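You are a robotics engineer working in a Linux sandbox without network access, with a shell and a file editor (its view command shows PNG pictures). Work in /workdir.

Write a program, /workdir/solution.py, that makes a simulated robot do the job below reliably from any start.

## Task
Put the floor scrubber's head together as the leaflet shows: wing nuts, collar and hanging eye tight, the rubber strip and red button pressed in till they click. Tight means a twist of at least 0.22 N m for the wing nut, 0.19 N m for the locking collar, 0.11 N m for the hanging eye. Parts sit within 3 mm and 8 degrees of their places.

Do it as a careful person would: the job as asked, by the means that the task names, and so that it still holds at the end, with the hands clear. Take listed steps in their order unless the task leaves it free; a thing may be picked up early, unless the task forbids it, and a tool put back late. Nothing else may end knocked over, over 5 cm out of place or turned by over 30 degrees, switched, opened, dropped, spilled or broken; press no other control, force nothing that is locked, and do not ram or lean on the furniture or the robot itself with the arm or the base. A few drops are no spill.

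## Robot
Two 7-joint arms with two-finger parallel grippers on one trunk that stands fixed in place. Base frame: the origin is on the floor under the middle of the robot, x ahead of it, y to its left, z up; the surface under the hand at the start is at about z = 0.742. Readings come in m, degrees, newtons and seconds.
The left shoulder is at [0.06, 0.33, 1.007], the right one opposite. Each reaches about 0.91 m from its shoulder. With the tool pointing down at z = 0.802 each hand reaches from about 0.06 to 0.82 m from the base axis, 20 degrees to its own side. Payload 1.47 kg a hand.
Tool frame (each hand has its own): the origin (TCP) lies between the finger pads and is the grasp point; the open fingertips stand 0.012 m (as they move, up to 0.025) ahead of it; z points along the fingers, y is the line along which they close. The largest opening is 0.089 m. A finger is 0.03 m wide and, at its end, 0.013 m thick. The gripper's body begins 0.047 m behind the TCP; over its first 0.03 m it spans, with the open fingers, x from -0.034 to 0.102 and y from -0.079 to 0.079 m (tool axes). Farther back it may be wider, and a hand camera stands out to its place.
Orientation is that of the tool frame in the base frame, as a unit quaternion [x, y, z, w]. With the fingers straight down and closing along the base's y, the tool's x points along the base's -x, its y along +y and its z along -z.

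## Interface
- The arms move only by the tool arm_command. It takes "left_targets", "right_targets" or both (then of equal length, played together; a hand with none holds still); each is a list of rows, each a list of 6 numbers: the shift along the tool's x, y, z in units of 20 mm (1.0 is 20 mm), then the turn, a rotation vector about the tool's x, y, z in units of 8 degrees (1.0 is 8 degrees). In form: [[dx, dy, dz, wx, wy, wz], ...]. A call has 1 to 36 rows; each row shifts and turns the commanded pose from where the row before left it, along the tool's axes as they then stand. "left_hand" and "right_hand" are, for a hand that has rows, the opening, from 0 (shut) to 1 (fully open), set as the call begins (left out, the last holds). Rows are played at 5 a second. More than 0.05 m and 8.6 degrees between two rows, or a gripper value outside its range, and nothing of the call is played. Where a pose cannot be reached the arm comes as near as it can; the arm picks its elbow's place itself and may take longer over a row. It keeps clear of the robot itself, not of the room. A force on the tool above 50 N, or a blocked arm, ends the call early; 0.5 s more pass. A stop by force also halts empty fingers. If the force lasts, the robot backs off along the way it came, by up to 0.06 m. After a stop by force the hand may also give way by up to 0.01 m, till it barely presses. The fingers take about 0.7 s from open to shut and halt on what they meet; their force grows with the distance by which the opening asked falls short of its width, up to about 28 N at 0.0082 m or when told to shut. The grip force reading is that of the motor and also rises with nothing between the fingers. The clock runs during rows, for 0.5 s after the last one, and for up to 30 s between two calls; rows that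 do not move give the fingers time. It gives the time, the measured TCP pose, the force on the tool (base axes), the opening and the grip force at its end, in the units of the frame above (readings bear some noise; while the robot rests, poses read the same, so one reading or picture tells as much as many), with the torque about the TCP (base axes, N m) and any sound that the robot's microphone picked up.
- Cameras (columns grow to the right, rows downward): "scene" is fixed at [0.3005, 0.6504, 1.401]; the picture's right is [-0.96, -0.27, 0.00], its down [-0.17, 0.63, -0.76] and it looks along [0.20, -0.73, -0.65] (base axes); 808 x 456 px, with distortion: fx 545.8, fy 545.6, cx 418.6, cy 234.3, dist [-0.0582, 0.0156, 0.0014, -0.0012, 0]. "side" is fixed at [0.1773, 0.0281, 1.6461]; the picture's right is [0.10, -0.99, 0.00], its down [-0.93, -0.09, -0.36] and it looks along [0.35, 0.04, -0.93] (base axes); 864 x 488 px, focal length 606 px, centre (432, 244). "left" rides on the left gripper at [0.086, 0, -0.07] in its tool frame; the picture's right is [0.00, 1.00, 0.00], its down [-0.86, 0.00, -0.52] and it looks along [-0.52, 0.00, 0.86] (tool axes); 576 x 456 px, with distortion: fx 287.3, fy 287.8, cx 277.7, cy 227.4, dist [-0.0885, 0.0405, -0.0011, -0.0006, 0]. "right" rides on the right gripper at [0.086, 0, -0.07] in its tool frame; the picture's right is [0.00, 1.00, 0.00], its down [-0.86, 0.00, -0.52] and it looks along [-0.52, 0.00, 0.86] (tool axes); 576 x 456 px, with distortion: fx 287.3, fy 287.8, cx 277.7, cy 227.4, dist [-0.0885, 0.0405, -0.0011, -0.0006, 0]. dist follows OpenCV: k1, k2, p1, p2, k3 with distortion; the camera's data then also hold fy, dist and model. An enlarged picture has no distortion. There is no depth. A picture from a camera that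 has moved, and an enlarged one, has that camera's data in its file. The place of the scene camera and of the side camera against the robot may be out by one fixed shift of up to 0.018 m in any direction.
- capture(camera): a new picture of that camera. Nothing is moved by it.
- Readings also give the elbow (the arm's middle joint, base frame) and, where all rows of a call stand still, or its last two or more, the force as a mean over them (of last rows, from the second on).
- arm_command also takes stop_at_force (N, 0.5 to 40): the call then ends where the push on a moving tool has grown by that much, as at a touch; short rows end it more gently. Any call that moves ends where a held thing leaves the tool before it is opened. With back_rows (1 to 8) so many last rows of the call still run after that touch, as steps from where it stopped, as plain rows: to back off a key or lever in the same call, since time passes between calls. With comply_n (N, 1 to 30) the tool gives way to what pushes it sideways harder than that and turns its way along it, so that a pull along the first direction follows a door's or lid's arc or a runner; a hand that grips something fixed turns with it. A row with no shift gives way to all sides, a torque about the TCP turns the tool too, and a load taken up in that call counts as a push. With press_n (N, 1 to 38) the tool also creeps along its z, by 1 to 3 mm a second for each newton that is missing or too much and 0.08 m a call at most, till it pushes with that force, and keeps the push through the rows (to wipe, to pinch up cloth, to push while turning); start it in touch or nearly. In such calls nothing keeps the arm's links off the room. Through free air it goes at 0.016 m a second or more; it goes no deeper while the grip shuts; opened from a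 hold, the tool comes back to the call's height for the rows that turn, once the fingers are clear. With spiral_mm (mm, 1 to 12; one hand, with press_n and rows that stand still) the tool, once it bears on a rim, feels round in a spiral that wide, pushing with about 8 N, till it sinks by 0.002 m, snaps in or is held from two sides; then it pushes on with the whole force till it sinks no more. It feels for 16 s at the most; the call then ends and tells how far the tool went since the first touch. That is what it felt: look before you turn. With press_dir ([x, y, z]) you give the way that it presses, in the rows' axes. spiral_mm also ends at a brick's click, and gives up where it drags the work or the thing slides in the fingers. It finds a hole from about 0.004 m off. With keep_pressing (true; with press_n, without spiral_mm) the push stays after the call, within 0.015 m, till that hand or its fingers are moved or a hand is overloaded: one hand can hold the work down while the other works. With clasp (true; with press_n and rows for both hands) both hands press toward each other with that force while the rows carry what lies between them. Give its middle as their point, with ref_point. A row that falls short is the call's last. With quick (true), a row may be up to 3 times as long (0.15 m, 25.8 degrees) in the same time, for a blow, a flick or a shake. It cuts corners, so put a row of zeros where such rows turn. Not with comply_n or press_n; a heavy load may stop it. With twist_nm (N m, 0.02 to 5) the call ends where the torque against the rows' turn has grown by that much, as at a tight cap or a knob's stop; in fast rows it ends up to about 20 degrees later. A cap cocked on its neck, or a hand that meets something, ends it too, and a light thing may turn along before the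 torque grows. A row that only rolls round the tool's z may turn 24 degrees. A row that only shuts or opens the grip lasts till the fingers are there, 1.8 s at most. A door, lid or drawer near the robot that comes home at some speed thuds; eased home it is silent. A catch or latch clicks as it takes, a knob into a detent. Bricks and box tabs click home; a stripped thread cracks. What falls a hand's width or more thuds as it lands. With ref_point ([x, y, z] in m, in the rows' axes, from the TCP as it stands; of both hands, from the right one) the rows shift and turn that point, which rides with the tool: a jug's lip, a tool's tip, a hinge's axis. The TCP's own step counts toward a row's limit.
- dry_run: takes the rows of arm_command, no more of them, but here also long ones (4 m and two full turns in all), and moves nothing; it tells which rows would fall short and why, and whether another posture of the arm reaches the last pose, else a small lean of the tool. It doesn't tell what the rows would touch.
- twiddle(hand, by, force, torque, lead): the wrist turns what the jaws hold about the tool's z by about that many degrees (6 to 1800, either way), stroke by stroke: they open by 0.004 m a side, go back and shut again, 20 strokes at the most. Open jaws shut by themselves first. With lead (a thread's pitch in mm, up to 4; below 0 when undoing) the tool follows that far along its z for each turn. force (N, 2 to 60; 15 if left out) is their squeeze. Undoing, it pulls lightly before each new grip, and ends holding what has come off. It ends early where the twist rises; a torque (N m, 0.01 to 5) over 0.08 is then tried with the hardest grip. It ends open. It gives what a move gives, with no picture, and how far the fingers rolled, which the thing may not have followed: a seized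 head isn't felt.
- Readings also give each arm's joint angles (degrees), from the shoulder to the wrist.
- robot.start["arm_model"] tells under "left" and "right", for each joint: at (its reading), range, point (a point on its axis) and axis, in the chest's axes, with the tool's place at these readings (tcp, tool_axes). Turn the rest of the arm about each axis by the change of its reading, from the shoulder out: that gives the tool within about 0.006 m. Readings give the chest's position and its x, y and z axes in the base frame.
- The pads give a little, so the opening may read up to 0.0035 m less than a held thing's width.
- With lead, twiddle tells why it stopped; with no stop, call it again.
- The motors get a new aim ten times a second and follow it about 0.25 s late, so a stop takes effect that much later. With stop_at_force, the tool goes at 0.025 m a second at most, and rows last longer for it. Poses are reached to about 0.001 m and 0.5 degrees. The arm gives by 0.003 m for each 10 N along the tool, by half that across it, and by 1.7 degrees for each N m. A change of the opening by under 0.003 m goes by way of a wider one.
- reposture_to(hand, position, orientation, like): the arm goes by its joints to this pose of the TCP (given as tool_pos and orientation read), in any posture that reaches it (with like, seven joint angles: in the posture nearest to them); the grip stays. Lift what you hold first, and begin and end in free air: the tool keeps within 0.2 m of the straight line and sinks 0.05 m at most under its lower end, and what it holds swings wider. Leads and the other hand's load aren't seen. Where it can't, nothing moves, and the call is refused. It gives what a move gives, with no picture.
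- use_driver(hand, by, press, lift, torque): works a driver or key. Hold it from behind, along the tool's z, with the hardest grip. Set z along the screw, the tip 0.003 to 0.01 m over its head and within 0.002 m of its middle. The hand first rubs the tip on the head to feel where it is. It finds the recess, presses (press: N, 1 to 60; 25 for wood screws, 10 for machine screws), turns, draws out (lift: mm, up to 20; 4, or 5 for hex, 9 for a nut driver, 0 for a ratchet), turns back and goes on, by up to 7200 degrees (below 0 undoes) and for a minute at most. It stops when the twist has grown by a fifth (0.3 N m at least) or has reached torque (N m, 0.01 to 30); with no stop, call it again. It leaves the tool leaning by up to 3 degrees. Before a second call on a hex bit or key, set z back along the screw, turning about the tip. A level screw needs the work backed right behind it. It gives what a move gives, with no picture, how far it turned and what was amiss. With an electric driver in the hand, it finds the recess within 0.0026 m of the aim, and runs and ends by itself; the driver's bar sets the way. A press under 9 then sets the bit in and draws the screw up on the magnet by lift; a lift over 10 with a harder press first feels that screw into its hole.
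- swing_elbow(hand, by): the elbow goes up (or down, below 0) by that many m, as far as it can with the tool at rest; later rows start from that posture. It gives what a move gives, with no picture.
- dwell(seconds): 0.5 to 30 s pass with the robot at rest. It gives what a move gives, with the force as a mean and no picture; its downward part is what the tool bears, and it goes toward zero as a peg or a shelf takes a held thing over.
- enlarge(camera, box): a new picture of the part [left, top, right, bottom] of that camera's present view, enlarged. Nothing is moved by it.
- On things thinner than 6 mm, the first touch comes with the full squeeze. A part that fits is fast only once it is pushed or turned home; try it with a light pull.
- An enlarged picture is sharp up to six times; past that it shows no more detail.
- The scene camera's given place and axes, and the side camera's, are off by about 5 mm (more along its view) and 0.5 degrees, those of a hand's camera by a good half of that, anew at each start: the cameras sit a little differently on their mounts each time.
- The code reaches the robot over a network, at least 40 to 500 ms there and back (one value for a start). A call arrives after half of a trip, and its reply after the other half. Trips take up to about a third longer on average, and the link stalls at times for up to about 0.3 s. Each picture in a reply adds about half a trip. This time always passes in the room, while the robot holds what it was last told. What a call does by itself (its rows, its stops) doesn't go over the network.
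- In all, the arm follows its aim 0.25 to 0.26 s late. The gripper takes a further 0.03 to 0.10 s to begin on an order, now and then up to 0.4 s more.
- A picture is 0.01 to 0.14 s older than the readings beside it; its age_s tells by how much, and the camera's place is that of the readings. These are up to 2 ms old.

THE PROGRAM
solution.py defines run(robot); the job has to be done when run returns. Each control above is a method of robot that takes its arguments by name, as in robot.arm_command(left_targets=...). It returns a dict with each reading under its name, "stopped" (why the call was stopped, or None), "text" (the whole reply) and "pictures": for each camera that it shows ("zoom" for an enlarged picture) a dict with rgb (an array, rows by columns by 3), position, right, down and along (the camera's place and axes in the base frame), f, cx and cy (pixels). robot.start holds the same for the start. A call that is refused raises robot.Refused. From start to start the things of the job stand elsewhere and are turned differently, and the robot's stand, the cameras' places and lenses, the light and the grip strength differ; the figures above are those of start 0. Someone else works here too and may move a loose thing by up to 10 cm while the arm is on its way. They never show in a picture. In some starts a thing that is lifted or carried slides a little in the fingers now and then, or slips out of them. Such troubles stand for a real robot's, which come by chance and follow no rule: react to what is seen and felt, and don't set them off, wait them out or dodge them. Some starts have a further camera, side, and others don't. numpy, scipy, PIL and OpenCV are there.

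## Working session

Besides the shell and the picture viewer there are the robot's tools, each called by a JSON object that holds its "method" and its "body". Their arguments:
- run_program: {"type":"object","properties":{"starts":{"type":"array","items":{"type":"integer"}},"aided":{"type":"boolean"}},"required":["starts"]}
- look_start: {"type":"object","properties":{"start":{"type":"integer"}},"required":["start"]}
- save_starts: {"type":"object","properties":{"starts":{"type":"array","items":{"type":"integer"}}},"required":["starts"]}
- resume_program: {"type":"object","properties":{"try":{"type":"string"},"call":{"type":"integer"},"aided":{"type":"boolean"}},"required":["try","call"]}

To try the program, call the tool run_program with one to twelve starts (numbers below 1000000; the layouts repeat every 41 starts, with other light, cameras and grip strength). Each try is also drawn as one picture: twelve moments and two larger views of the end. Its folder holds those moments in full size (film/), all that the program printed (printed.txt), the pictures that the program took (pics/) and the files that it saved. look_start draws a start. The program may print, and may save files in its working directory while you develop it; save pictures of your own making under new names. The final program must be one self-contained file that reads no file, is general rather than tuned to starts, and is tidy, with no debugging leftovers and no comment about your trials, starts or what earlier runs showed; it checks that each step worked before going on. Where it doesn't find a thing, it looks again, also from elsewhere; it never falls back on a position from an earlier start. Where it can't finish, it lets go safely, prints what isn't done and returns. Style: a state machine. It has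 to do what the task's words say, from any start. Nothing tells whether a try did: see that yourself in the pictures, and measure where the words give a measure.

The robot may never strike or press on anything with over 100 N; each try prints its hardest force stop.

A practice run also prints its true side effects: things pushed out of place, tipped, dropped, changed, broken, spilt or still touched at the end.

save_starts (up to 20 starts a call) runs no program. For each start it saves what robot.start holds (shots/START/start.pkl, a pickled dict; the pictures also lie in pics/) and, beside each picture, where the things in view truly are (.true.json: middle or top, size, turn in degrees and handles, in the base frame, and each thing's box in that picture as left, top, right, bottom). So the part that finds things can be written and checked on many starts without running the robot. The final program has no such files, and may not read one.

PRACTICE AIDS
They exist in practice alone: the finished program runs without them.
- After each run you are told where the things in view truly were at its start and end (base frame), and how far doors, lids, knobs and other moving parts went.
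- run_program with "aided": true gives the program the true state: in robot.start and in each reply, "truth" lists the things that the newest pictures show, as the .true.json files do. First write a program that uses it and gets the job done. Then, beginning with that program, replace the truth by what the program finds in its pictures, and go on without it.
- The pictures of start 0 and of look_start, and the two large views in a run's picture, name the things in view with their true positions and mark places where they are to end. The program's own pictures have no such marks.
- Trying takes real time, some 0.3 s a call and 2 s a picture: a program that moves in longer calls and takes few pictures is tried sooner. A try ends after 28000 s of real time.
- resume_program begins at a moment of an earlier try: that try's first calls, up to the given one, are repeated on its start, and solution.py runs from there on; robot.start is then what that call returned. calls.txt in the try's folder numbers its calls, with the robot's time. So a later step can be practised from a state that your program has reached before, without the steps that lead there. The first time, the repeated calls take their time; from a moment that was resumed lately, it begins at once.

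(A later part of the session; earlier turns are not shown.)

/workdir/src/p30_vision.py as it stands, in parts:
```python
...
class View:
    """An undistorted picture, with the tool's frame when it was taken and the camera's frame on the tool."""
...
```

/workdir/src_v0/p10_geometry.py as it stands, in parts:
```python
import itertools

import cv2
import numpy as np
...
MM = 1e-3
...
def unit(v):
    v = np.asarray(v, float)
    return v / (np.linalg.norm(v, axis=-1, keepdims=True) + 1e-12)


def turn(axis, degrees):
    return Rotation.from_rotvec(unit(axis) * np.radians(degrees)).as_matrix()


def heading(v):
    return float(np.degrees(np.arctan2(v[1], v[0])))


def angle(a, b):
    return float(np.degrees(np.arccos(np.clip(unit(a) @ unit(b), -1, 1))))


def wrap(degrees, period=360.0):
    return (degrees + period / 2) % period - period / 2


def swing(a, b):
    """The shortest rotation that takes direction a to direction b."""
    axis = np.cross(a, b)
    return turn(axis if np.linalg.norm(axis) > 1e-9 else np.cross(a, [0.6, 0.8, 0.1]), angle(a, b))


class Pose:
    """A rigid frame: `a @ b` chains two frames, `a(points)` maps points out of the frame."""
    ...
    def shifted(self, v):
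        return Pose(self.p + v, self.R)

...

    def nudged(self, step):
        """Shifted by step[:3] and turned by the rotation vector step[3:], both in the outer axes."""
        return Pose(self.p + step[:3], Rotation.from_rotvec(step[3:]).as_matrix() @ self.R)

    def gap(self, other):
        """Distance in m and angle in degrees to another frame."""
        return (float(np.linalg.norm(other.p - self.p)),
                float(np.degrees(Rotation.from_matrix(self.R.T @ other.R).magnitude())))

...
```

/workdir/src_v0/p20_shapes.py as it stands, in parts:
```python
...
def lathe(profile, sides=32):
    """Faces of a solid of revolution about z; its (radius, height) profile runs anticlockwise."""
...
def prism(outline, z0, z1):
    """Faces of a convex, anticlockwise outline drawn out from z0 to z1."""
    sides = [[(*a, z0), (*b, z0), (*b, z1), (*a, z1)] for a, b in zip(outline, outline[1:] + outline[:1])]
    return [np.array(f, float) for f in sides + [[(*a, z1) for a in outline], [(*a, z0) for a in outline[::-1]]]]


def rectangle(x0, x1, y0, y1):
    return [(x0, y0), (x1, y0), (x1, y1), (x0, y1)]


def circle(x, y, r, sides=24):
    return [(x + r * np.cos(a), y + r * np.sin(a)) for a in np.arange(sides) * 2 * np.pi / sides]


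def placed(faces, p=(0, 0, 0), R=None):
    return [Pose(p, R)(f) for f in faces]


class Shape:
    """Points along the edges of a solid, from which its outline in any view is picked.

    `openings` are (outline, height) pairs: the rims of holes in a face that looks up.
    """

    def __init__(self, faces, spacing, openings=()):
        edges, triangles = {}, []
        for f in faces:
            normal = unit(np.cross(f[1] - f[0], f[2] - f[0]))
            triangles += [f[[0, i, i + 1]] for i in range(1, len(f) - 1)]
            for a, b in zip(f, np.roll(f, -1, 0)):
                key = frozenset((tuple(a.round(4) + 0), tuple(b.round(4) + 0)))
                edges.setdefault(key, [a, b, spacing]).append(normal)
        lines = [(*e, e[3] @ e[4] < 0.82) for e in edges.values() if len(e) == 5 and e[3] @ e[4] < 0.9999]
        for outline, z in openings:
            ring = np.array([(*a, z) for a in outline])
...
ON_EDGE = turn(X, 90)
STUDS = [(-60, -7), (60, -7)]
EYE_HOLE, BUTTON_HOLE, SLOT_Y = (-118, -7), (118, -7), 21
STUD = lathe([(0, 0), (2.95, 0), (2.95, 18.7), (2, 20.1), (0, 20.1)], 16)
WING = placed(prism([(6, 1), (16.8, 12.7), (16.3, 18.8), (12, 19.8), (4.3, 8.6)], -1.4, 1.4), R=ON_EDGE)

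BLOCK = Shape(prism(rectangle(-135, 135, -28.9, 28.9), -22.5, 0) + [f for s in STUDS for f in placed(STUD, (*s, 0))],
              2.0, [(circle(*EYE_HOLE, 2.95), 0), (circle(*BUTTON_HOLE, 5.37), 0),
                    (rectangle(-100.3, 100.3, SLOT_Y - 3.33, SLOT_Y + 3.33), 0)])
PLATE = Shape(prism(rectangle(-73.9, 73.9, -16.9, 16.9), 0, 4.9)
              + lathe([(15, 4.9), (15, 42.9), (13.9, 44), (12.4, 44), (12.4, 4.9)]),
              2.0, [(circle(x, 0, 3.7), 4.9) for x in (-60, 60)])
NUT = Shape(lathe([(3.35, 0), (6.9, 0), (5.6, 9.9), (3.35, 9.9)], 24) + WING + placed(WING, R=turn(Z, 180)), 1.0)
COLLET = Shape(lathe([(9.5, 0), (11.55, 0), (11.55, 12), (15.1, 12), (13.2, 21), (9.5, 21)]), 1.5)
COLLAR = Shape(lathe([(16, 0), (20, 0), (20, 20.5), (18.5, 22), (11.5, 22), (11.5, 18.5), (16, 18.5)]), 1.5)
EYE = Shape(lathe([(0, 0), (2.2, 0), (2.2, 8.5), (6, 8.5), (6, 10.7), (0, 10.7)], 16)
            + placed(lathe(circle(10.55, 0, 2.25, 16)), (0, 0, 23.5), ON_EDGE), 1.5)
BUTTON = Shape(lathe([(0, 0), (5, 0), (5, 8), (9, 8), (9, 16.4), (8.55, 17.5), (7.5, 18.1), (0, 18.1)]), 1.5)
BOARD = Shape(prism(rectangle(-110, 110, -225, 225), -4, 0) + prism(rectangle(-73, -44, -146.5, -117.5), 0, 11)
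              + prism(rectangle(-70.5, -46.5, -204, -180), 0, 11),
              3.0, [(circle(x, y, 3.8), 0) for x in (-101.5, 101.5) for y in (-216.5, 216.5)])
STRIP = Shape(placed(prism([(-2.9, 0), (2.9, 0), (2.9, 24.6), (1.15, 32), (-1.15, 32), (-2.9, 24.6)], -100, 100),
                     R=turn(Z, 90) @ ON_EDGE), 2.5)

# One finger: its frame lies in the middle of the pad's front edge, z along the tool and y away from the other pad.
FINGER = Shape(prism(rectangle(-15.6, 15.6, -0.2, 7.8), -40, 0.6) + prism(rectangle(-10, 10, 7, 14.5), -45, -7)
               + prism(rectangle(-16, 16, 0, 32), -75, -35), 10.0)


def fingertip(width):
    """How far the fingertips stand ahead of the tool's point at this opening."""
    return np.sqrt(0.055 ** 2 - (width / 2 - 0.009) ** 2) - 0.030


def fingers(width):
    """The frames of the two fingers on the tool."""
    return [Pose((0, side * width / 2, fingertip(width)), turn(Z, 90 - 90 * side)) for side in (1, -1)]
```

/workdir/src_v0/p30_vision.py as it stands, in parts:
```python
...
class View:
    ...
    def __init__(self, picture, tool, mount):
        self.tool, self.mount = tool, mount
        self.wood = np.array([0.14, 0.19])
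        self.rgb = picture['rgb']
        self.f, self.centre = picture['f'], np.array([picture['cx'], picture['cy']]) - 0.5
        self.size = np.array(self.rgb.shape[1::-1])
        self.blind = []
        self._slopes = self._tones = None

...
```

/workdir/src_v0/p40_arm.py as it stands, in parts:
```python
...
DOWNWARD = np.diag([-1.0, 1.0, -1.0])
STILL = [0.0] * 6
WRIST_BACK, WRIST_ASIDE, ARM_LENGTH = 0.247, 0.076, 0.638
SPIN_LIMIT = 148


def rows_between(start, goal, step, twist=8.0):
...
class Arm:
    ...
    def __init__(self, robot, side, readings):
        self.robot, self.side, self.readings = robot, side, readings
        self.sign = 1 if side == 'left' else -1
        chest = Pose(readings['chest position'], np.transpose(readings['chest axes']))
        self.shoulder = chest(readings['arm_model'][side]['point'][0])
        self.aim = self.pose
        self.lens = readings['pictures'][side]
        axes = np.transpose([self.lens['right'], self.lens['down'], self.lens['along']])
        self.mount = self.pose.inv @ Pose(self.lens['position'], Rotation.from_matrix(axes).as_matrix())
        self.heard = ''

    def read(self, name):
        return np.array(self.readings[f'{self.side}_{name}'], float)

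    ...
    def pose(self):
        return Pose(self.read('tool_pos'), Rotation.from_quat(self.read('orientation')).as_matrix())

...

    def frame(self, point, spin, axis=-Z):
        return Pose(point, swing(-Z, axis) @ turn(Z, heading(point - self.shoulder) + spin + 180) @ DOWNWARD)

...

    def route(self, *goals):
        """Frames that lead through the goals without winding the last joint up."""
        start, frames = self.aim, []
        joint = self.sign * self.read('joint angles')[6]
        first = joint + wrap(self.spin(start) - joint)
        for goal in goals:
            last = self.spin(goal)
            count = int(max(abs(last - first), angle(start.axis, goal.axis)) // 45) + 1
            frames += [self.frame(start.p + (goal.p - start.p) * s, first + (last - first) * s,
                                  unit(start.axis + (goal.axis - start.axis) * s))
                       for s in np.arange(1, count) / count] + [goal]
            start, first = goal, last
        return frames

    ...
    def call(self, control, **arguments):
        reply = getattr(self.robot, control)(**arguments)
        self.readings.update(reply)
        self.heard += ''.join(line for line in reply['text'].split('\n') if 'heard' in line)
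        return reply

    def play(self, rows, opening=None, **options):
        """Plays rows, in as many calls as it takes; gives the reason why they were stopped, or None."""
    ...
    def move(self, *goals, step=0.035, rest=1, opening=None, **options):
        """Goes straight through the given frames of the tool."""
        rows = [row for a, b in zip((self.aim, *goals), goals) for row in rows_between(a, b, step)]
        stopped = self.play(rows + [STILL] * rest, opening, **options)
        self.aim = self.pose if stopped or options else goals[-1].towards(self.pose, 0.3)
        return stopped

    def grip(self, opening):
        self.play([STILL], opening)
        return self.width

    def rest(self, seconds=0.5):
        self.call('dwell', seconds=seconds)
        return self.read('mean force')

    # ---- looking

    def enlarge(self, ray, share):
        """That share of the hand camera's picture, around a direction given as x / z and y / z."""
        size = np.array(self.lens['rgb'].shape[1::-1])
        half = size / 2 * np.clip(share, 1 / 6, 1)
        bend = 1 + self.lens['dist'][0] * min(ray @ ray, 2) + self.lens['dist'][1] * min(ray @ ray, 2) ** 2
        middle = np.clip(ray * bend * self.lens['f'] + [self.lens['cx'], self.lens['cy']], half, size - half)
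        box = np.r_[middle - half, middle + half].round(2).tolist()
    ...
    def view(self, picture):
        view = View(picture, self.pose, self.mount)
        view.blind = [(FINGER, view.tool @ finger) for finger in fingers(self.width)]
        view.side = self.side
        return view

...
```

```bash
cd /workdir && python - <<'EOF'
p='src/p10_geometry.py'; s=open(p).read()
s=s.replace('''import itertools

''','''import functools
import heapq
import itertools
from collections import namedtuple
from enum import Enum

''')
s=s.replace('''    return Rotation.from_rotvec(unit(axis) * np.radians(degrees)).as_matrix()
''','''    return cv2.Rodrigues(unit(axis) * np.radians(degrees))[0]
''')
s=s.replace('''    """The shortest rotation that takes direction a to direction b."""
    axis = np.cross(a, b)
    return turn(axis if np.linalg.norm(axis) > 1e-9 else np.cross(a, [0.6, 0.8, 0.1]), angle(a, b))
''','''    """The shortest rotation that takes the unit vector a to the unit vector b."""
    K = np.outer(b, a) - np.outer(a, b)
    return np.eye(3) + K + K @ K / max(1 + a @ b, 1e-9)
''')
s=s.replace('''    def nudged(self, step):''','''    def spun(self, degrees):
        """Turned about its own z axis."""
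        return Pose(self.p, self.R @ turn(Z, degrees))

    def nudged(self, step):''')
open(p,'w').write(s)

p='src/p20_shapes.py'; s=open(p).read()
s=s.replace('''class Shape:
    """Points along the edges of a solid, from which its outline in any view is picked.

    `openings` are (outline, height) pairs: the rims of holes in a face that looks up.
    """

    def __init__(self, faces, spacing, openings=()):
        edges, triangles = {}, []
''','''def box(x0, x1, y0, y1, z0, z1, rounding=0.0):
    """A box as its frame, its half sizes and the radius of its upright edges."""
    low, high = np.array([[x0, y0, z0], [x1, y1, z1]]) * MM
    return Pose((low + high) / 2), (high - low) / 2, rounding * MM


def post(x, y, radius, z0, z1):
    return box(x - radius, x + radius, y - radius, y + radius, z0, z1, radius)


def moved(boxes, pose, margin=0.0):
    return [(pose @ frame, half + margin, rounding + margin) for frame, half, rounding in boxes]


def dotted(boxes, spacing):
    """Points all over the faces of the boxes."""
    points = []
    for frame, half, rounding in boxes:
        grid = np.array(list(itertools.product(*[np.linspace(-1, 1, int(2 * h / spacing) + 2) for h in half])))
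        dots = grid[np.abs(grid).max(1) == 1] * half
        corner = dots[:, :2] - np.clip(dots[:, :2], rounding - half[:2], half[:2] - rounding)
        dots[:, :2] -= unit(corner) * np.maximum(np.linalg.norm(corner, axis=1, keepdims=True) - rounding, 0)
        points.append(frame(dots))
    return np.concatenate(points)


class Shape:
    """Points along the edges of a solid, from which its outline in any view is picked.

    `openings` are (outline, height) pairs: the rims of holes in a face that looks up.
    `boxes` are the room that it takes up.
    """

    def __init__(self, faces, spacing, openings=(), boxes=()):
        self.boxes = list(boxes)
        edges, triangles = {}, []
''')
a=s.index("BLOCK = Shape("); 
s=s[:a]+'''BLOCK = Shape(prism(rectangle(-135, 135, -28.9, 28.9), -22.5, 0) + [f for s in STUDS for f in placed(STUD, (*s, 0))],
              2.0, [(circle(*EYE_HOLE, 2.95), 0), (circle(*BUTTON_HOLE, 5.37), 0),
                    (rectangle(-100.3, 100.3, SLOT_Y - 3.33, SLOT_Y + 3.33), 0)],
              [box(-135, 135, -29, 29, -52, 0)] + [post(*s, 3, 0, 20) for s in STUDS])
PLATE = Shape(prism(rectangle(-73.9, 73.9, -16.9, 16.9), 0, 4.9)
              + lathe([(15, 4.9), (15, 42.9), (13.9, 44), (12.4, 44), (12.4, 4.9)]),
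              2.0, [(circle(x, 0, 3.7), 4.9) for x in (-60, 60)], [box(-74, 74, -17, 17, 0, 5), post(0, 0, 15.5, 5, 44)])
NUT = Shape(lathe([(3.35, 0), (6.9, 0), (5.6, 9.9), (3.35, 9.9)], 24) + WING + placed(WING, R=turn(Z, 180)), 1.0,
            boxes=[post(0, 0, 7, 0, 10), box(-17, 17, -1.5, 1.5, 3, 20)])
COLLET = Shape(lathe([(9.5, 0), (11.55, 0), (11.55, 12), (15.1, 12), (13.2, 21), (9.5, 21)]), 1.5,
               boxes=[post(0, 0, 11.6, 0, 12), post(0, 0, 15.2, 12, 21)])
COLLAR = Shape(lathe([(16, 0), (20, 0), (20, 20.5), (18.5, 22), (11.5, 22), (11.5, 18.5), (16, 18.5)]), 1.5,
               boxes=[post(0, 0, 20, 0, 22)])
EYE = Shape(lathe([(0, 0), (2.2, 0), (2.2, 8.5), (6, 8.5), (6, 10.7), (0, 10.7)], 16)
            + placed(lathe(circle(10.55, 0, 2.25, 16)), (0, 0, 23.5), ON_EDGE), 1.5,
            boxes=[post(0, 0, 2.2, 0, 9), post(0, 0, 6, 8.5, 10.7), box(-12.8, 12.8, -2.3, 2.3, 10.7, 36.3)])
BUTTON = Shape(lathe([(0, 0), (5, 0), (5, 8), (9, 8), (9, 16.4), (8.55, 17.5), (7.5, 18.1), (0, 18.1)]), 1.5,
               boxes=[post(0, 0, 5, 0, 8), post(0, 0, 9, 8, 18)])
STRIP = Shape(placed(prism([(-2.9, 0), (2.9, 0), (2.9, 24.6), (1.15, 32), (-1.15, 32), (-2.9, 24.6)], -100, 100),
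                     R=turn(Z, 90) @ ON_EDGE), 2.5, boxes=[box(-100, 100, -3, 3, 0, 32)])

# The board that the job lies on; all that is fixed on and around it is given from the middle of its top.
BOARD_LEVEL, BLOCK_LEVEL = 0.744, 0.796
BOARD = Shape(prism(rectangle(-110, 110, -225, 225), -4, 0) + prism(rectangle(-73, -44, -146.5, -117.5), 0, 11)
              + prism(rectangle(-70.5, -46.5, -204, -180), 0, 11),
              3.0, [(circle(x, y, 3.8), 0) for x in (-101.5, 101.5) for y in (-216.5, 216.5)])
GROUND = [box(-900, 900, -900, 900, -200, -4), box(-110, 110, -225, 225, -20, 0), box(-110, 110, 240, 700, -20, 0),
          box(-450, -40, -800, -258, -20, 0)]
LEAFLETS = (moved([box(0, 30, -215, 700, 0, 325)], Pose((0.116, 0, 0), turn(Y, 36)))
            + moved([box(0, 30, -800, -335, 0, 325)], Pose((0.018, 0, 0), turn(Y, 36))))
HOLDERS = [box(-73, -44, -146.5, -117.5, 0, 12), box(-70.5, -46.5, -204, -180, 0, 12), post(19.5, 190, 5, 0, 10),
           post(19.5, -190, 5, 0, 10), box(72, 98, 2, 22, 0, 16), box(72, 98, 148, 168, 0, 16)]
OTHER_JOBS = [post(-50, 325, 11, 0, 27), box(-78, 52, 390, 532, 0, 8), post(-15, 460, 60, 0, 155),
              post(-160, -293, 12, 0, 168), post(-160, -353, 12, 0, 168), box(-177, -137, -377, -273, 0, 16),
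              box(-330, -235, -365, -280, 0, 78), box(-450, -40, -800, -380, 0, 60)]
CLIPS = Pose((0.085, 0.085, 0), turn(Z, 90))

# One finger: its frame lies in the middle of the pad's front edge, z along the tool and y away from the other pad.
FINGER = Shape(prism(rectangle(-15.6, 15.6, -0.2, 7.8), -40, 0.6) + prism(rectangle(-10, 10, 7, 14.5), -45, -7)
               + prism(rectangle(-16, 16, 0, 32), -75, -35), 10.0,
               boxes=[box(-15, 15, 0, 7.5, -39, 0)]
               + moved([box(-12.5, 12.5, -11, 0, -50, 0)], Pose((0, 0.013, -0.009), turn(X, 21))))
PALM = [box(-8, 8, -79, 79, -85, -41), box(-34, 34, -50, 50, -150, -45), box(30, 110, -18, 18, -130, -65),
        box(-58, -30, -25, 25, -120, -80)]
WRIST = [post(0, 0, 50, -310, -150)]
FINGER_DOTS = dotted(FINGER.boxes, 6 * MM)
HAND_DOTS = np.r_[dotted(moved(PALM, Pose(), 2 * MM), 17 * MM), dotted(WRIST, 24 * MM)]


def fingertip(width):
    """How far the fingertips stand ahead of the tool's point at this opening."""
    return np.sqrt(0.055 ** 2 - (width / 2 - 0.009) ** 2) - 0.030


def fingers(width):
    """The frames of the two fingers on the tool."""
    return [Pose((0, side * width / 2, fingertip(width)), turn(Z, 90 - 90 * side)) for side in (1, -1)]


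def hand_boxes(width):
    return PALM + WRIST + [part for finger in fingers(width) for part in moved(FINGER.boxes, finger)]


@functools.lru_cache(maxsize=32)
def hand_dots(*widths):
    """Points all over the hand, with the fingers at each of these openings."""
    return np.concatenate([HAND_DOTS] + [finger(FINGER_DOTS) for width in widths for finger in fingers(width)])
'''
open(p,'w').write(s)

p='src/p40_arm.py'; s=open(p).read()
s=s.replace('''SPIN_LIMIT = 148

''','''SPIN_LIMIT, LEAN_LIMIT = 148, 58

Load = namedtuple('Load', 'shape pose width')


class Setback(Exception):
    """Something did not go as planned; `lost` tells that things may no longer be where they were seen."""

    def __init__(self, reason, lost=False):
        super().__init__(reason)
        self.lost = lost

''')
s=s.replace('''        self.heard = ''

''','''        self.wood = np.array([0.14, 0.19])
        self.load = None
        self.clicked = False

''',1)
a=s.index('    def frame(self'); b=s.index('    def route(')
s=s[:a]+'''    def outward(self, point):
        return unit((point - self.shoulder) * [1, 1, 0])

    def leaning(self, point, degrees):
        """The tool's axis when it leans outward, which lengthens the reach."""
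        return unit(self.outward(point) * np.tan(np.radians(degrees)) - Z)

    def frame(self, point, spin, axis=-Z):
        return Pose(point, swing(-Z, axis) @ turn(Z, heading(point - self.shoulder) + spin + 180) @ DOWNWARD)

    def spin(self, tool):
        return wrap(heading(swing(tool.axis, -Z) @ tool.R[:, 0]) - heading(tool.p - self.shoulder))

    def wrist(self, tool):
        """The way from the shoulder to the wrist."""
        return tool.p - WRIST_BACK * tool.axis - WRIST_ASIDE * swing(-Z, tool.axis) @ self.outward(tool.p) - self.shoulder

    def strain(self, tool, lift=0.0):
        """How awkward the frame is for the arm, also when lifted; infinite if it is out of reach."""
        if -tool.axis[2] < np.cos(np.radians(LEAN_LIMIT)):
            return np.inf
        wrist, spin = self.wrist(tool), abs(self.spin(tool))
        stretch = max(np.linalg.norm(wrist), np.linalg.norm(wrist + lift * Z))
        if stretch > ARM_LENGTH or spin > SPIN_LIMIT:
            return np.inf
        return 3 * (1 + tool.axis[2]) + max(0, spin - 100) / 25 + max(0, stretch - 0.6) * 60

    def drawn_in(self, tool):
        """The frame, shifted towards the shoulder until the arm is long enough for it."""
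        while np.linalg.norm(self.wrist(tool)) > ARM_LENGTH:
            tool = tool.shifted(-0.005 * self.outward(tool.p))
        return tool

'''+s[b:]
s=s.replace('''        self.heard += ''.join(line for line in reply['text'].split('\\n') if 'heard' in line)
''','''        sounds = ''.join(line for line in reply['text'].split('\\n') if 'heard' in line)
        self.clicked |= 'snap' in sounds or 'click' in sounds
''')
a=s.index('    def grip(self'); b=s.index('    # ---- looking')
s=s[:a]+'''    def go(self, *goals, **options):
        """Moves through free air."""
        stopped = self.move(*goals, **options)
        self.mind_load()
        distance, degrees = self.pose.gap(goals[-1])
        if stopped or distance > 5 * MM or degrees > 4:
            raise Setback(f'the {self.side} hand did not get there: {stopped or "it fell short"}', lost=bool(stopped))

    def feel(self, goal, force, step=1 * MM):
        """Goes slowly until it touches something; tells whether it did."""
        stopped = self.move(goal, step=step, stop_at_force=force)
        self.mind_load()
        return bool(stopped)

    def mind_load(self):
        if self.load and self.width < 1.5 * MM:
            self.load = None
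            raise Setback('the part slipped out of the fingers', lost=True)
        if self.load and abs(self.width - self.load.width) > 4 * MM:
            self.load = self.load._replace(width=self.width)
            raise Setback('the part turned between the fingers', lost=True)

    def grip(self, opening):
        self.play([STILL], opening)
        return self.width

    def roll(self, degrees, pitch, rate, **options):
        """Rolls about the tool's axis, advancing by `pitch` for each full turn."""
        count = max(1, int(np.ceil(abs(degrees) / rate)))
        row = [0, 0, pitch * degrees / 360 / count / 0.02, 0, 0, degrees / count / 8]
        stopped = self.play([row] * count + [STILL], **options)
        self.aim = self.pose
        return stopped

    def twist(self, readings):
        """The mean torque with which the work resists a clockwise turn."""
        moments = [self.read('moment')]
        for _ in range(readings - 1):
            self.play([STILL])
            moments.append(self.read('moment'))
        return float(np.mean(moments, axis=0)[2])

    def dots(self, opening=None):
        """Points all over the hand and its load, in the tool's frame."""
        hand = hand_dots(round(self.width if opening is None else opening, 3))
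        return np.r_[hand, self.load.pose(dotted(self.load.shape.boxes, 8 * MM))] if self.load else hand

'''+s[b:]
s=s.replace('''        view = View(picture, self.pose, self.mount)
        view.blind = [(FINGER, view.tool @ finger) for finger in fingers(self.width)]
        view.side = self.side
''','''        view = View(picture, self.pose, self.mount, self.wood)
        view.blind = [(FINGER, view.tool @ finger) for finger in fingers(self.width)]
''')
open(p,'w').write(s)
EOF
grep -n "twist\|M\[" runs/013_start26/printed.txt | sed -n 30,40p | cut -c1-200; grep -n "snap\|thud\|click" runs/01[78]*/printed.txt runs/022*/printed.txt | cut -c1-330 | head -6
```

```text
57: 302.2 roll           p[579.2 155.8 830. ] yaw 124.5 w 34.0 ff 23.3 F[ 1.2  3.3 -0.9] M[ 0.07 -0.06  0.12] j7 -31.1  
58:        twist -0.073 [-0.6 -2.9  0.2] [ 0.08 -0.11 -0.13]
60: 305.9 roll           p[579.6 154.9 830. ] yaw 119.7 w 34.0 ff 22.9 F[ 0.2  3.7 -0.1] M[-0.04  0.12  0.14] j7 -35.6  
61:        twist -0.043 [-0.7 -2.3  0.3] [ 0.06 -0.06  0.25]
62: 309.4 roll           p[579.7 154.3 830. ] yaw 114.1 w 33.4 ff 23.3 F[2.4 2.8 0.5] M[ 0.02 -0.04  0.01] j7 -40.6  
63:        twist -0.056 [-1.4 -2.8  0.2] [-0.04  0.02 -0.01]
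64: 312.9 roll           p[579.3 153.1 830. ] yaw 109.1 w 33.1 ff 22.9 F[ 0.8  1.7 -0.5] M[ 0.03 -0.07  0.01] j7 -45.4  
65:        twist 0.073 [-1.  -0.8  0.6] [ 0.13 -0.06  0.4 ]
66: 316.4 roll           p[579.3 154.  830. ] yaw 104.0 w 32.2 ff 22.5 F[0.8 0.4 0.5] M[ 0.01 -0.05 -0.08] j7 -50.1  
67:        twist 0.053 [-1.2  0.6 -0.1] [ 0.13 -0.11  0.07]
69: 320.1 roll           p[579.3 154.3 830. ] yaw 98.9 w 30.8 ff 23.1 F[-1.1 -0.4 -0.2] M[ 0.07 -0.02 -0.16] j7 -54.9  
runs/018_start26/printed.txt:11: 696.0 touch          p[591.6 -23.8 830.6] yaw -177.0 w 0.0 ff 18.7 F[-0.2 -0.3  0.1] M[ 0.01  0.01 -0.01] j7 51.4 stopped in row 9 (right hand): the force on the tool changed by as much as was asked; the commanded pose now l ['heard: snap']
runs/022_start26/printed.txt:94: 167.7 push           p[616.5 145.9 827.3] yaw -83.8 w 6.1 ff 22.2 F[-0.7 -4.2  4.9] M[-0.15  0.01 -0.02] j7 105.9  ['heard: snap']
```

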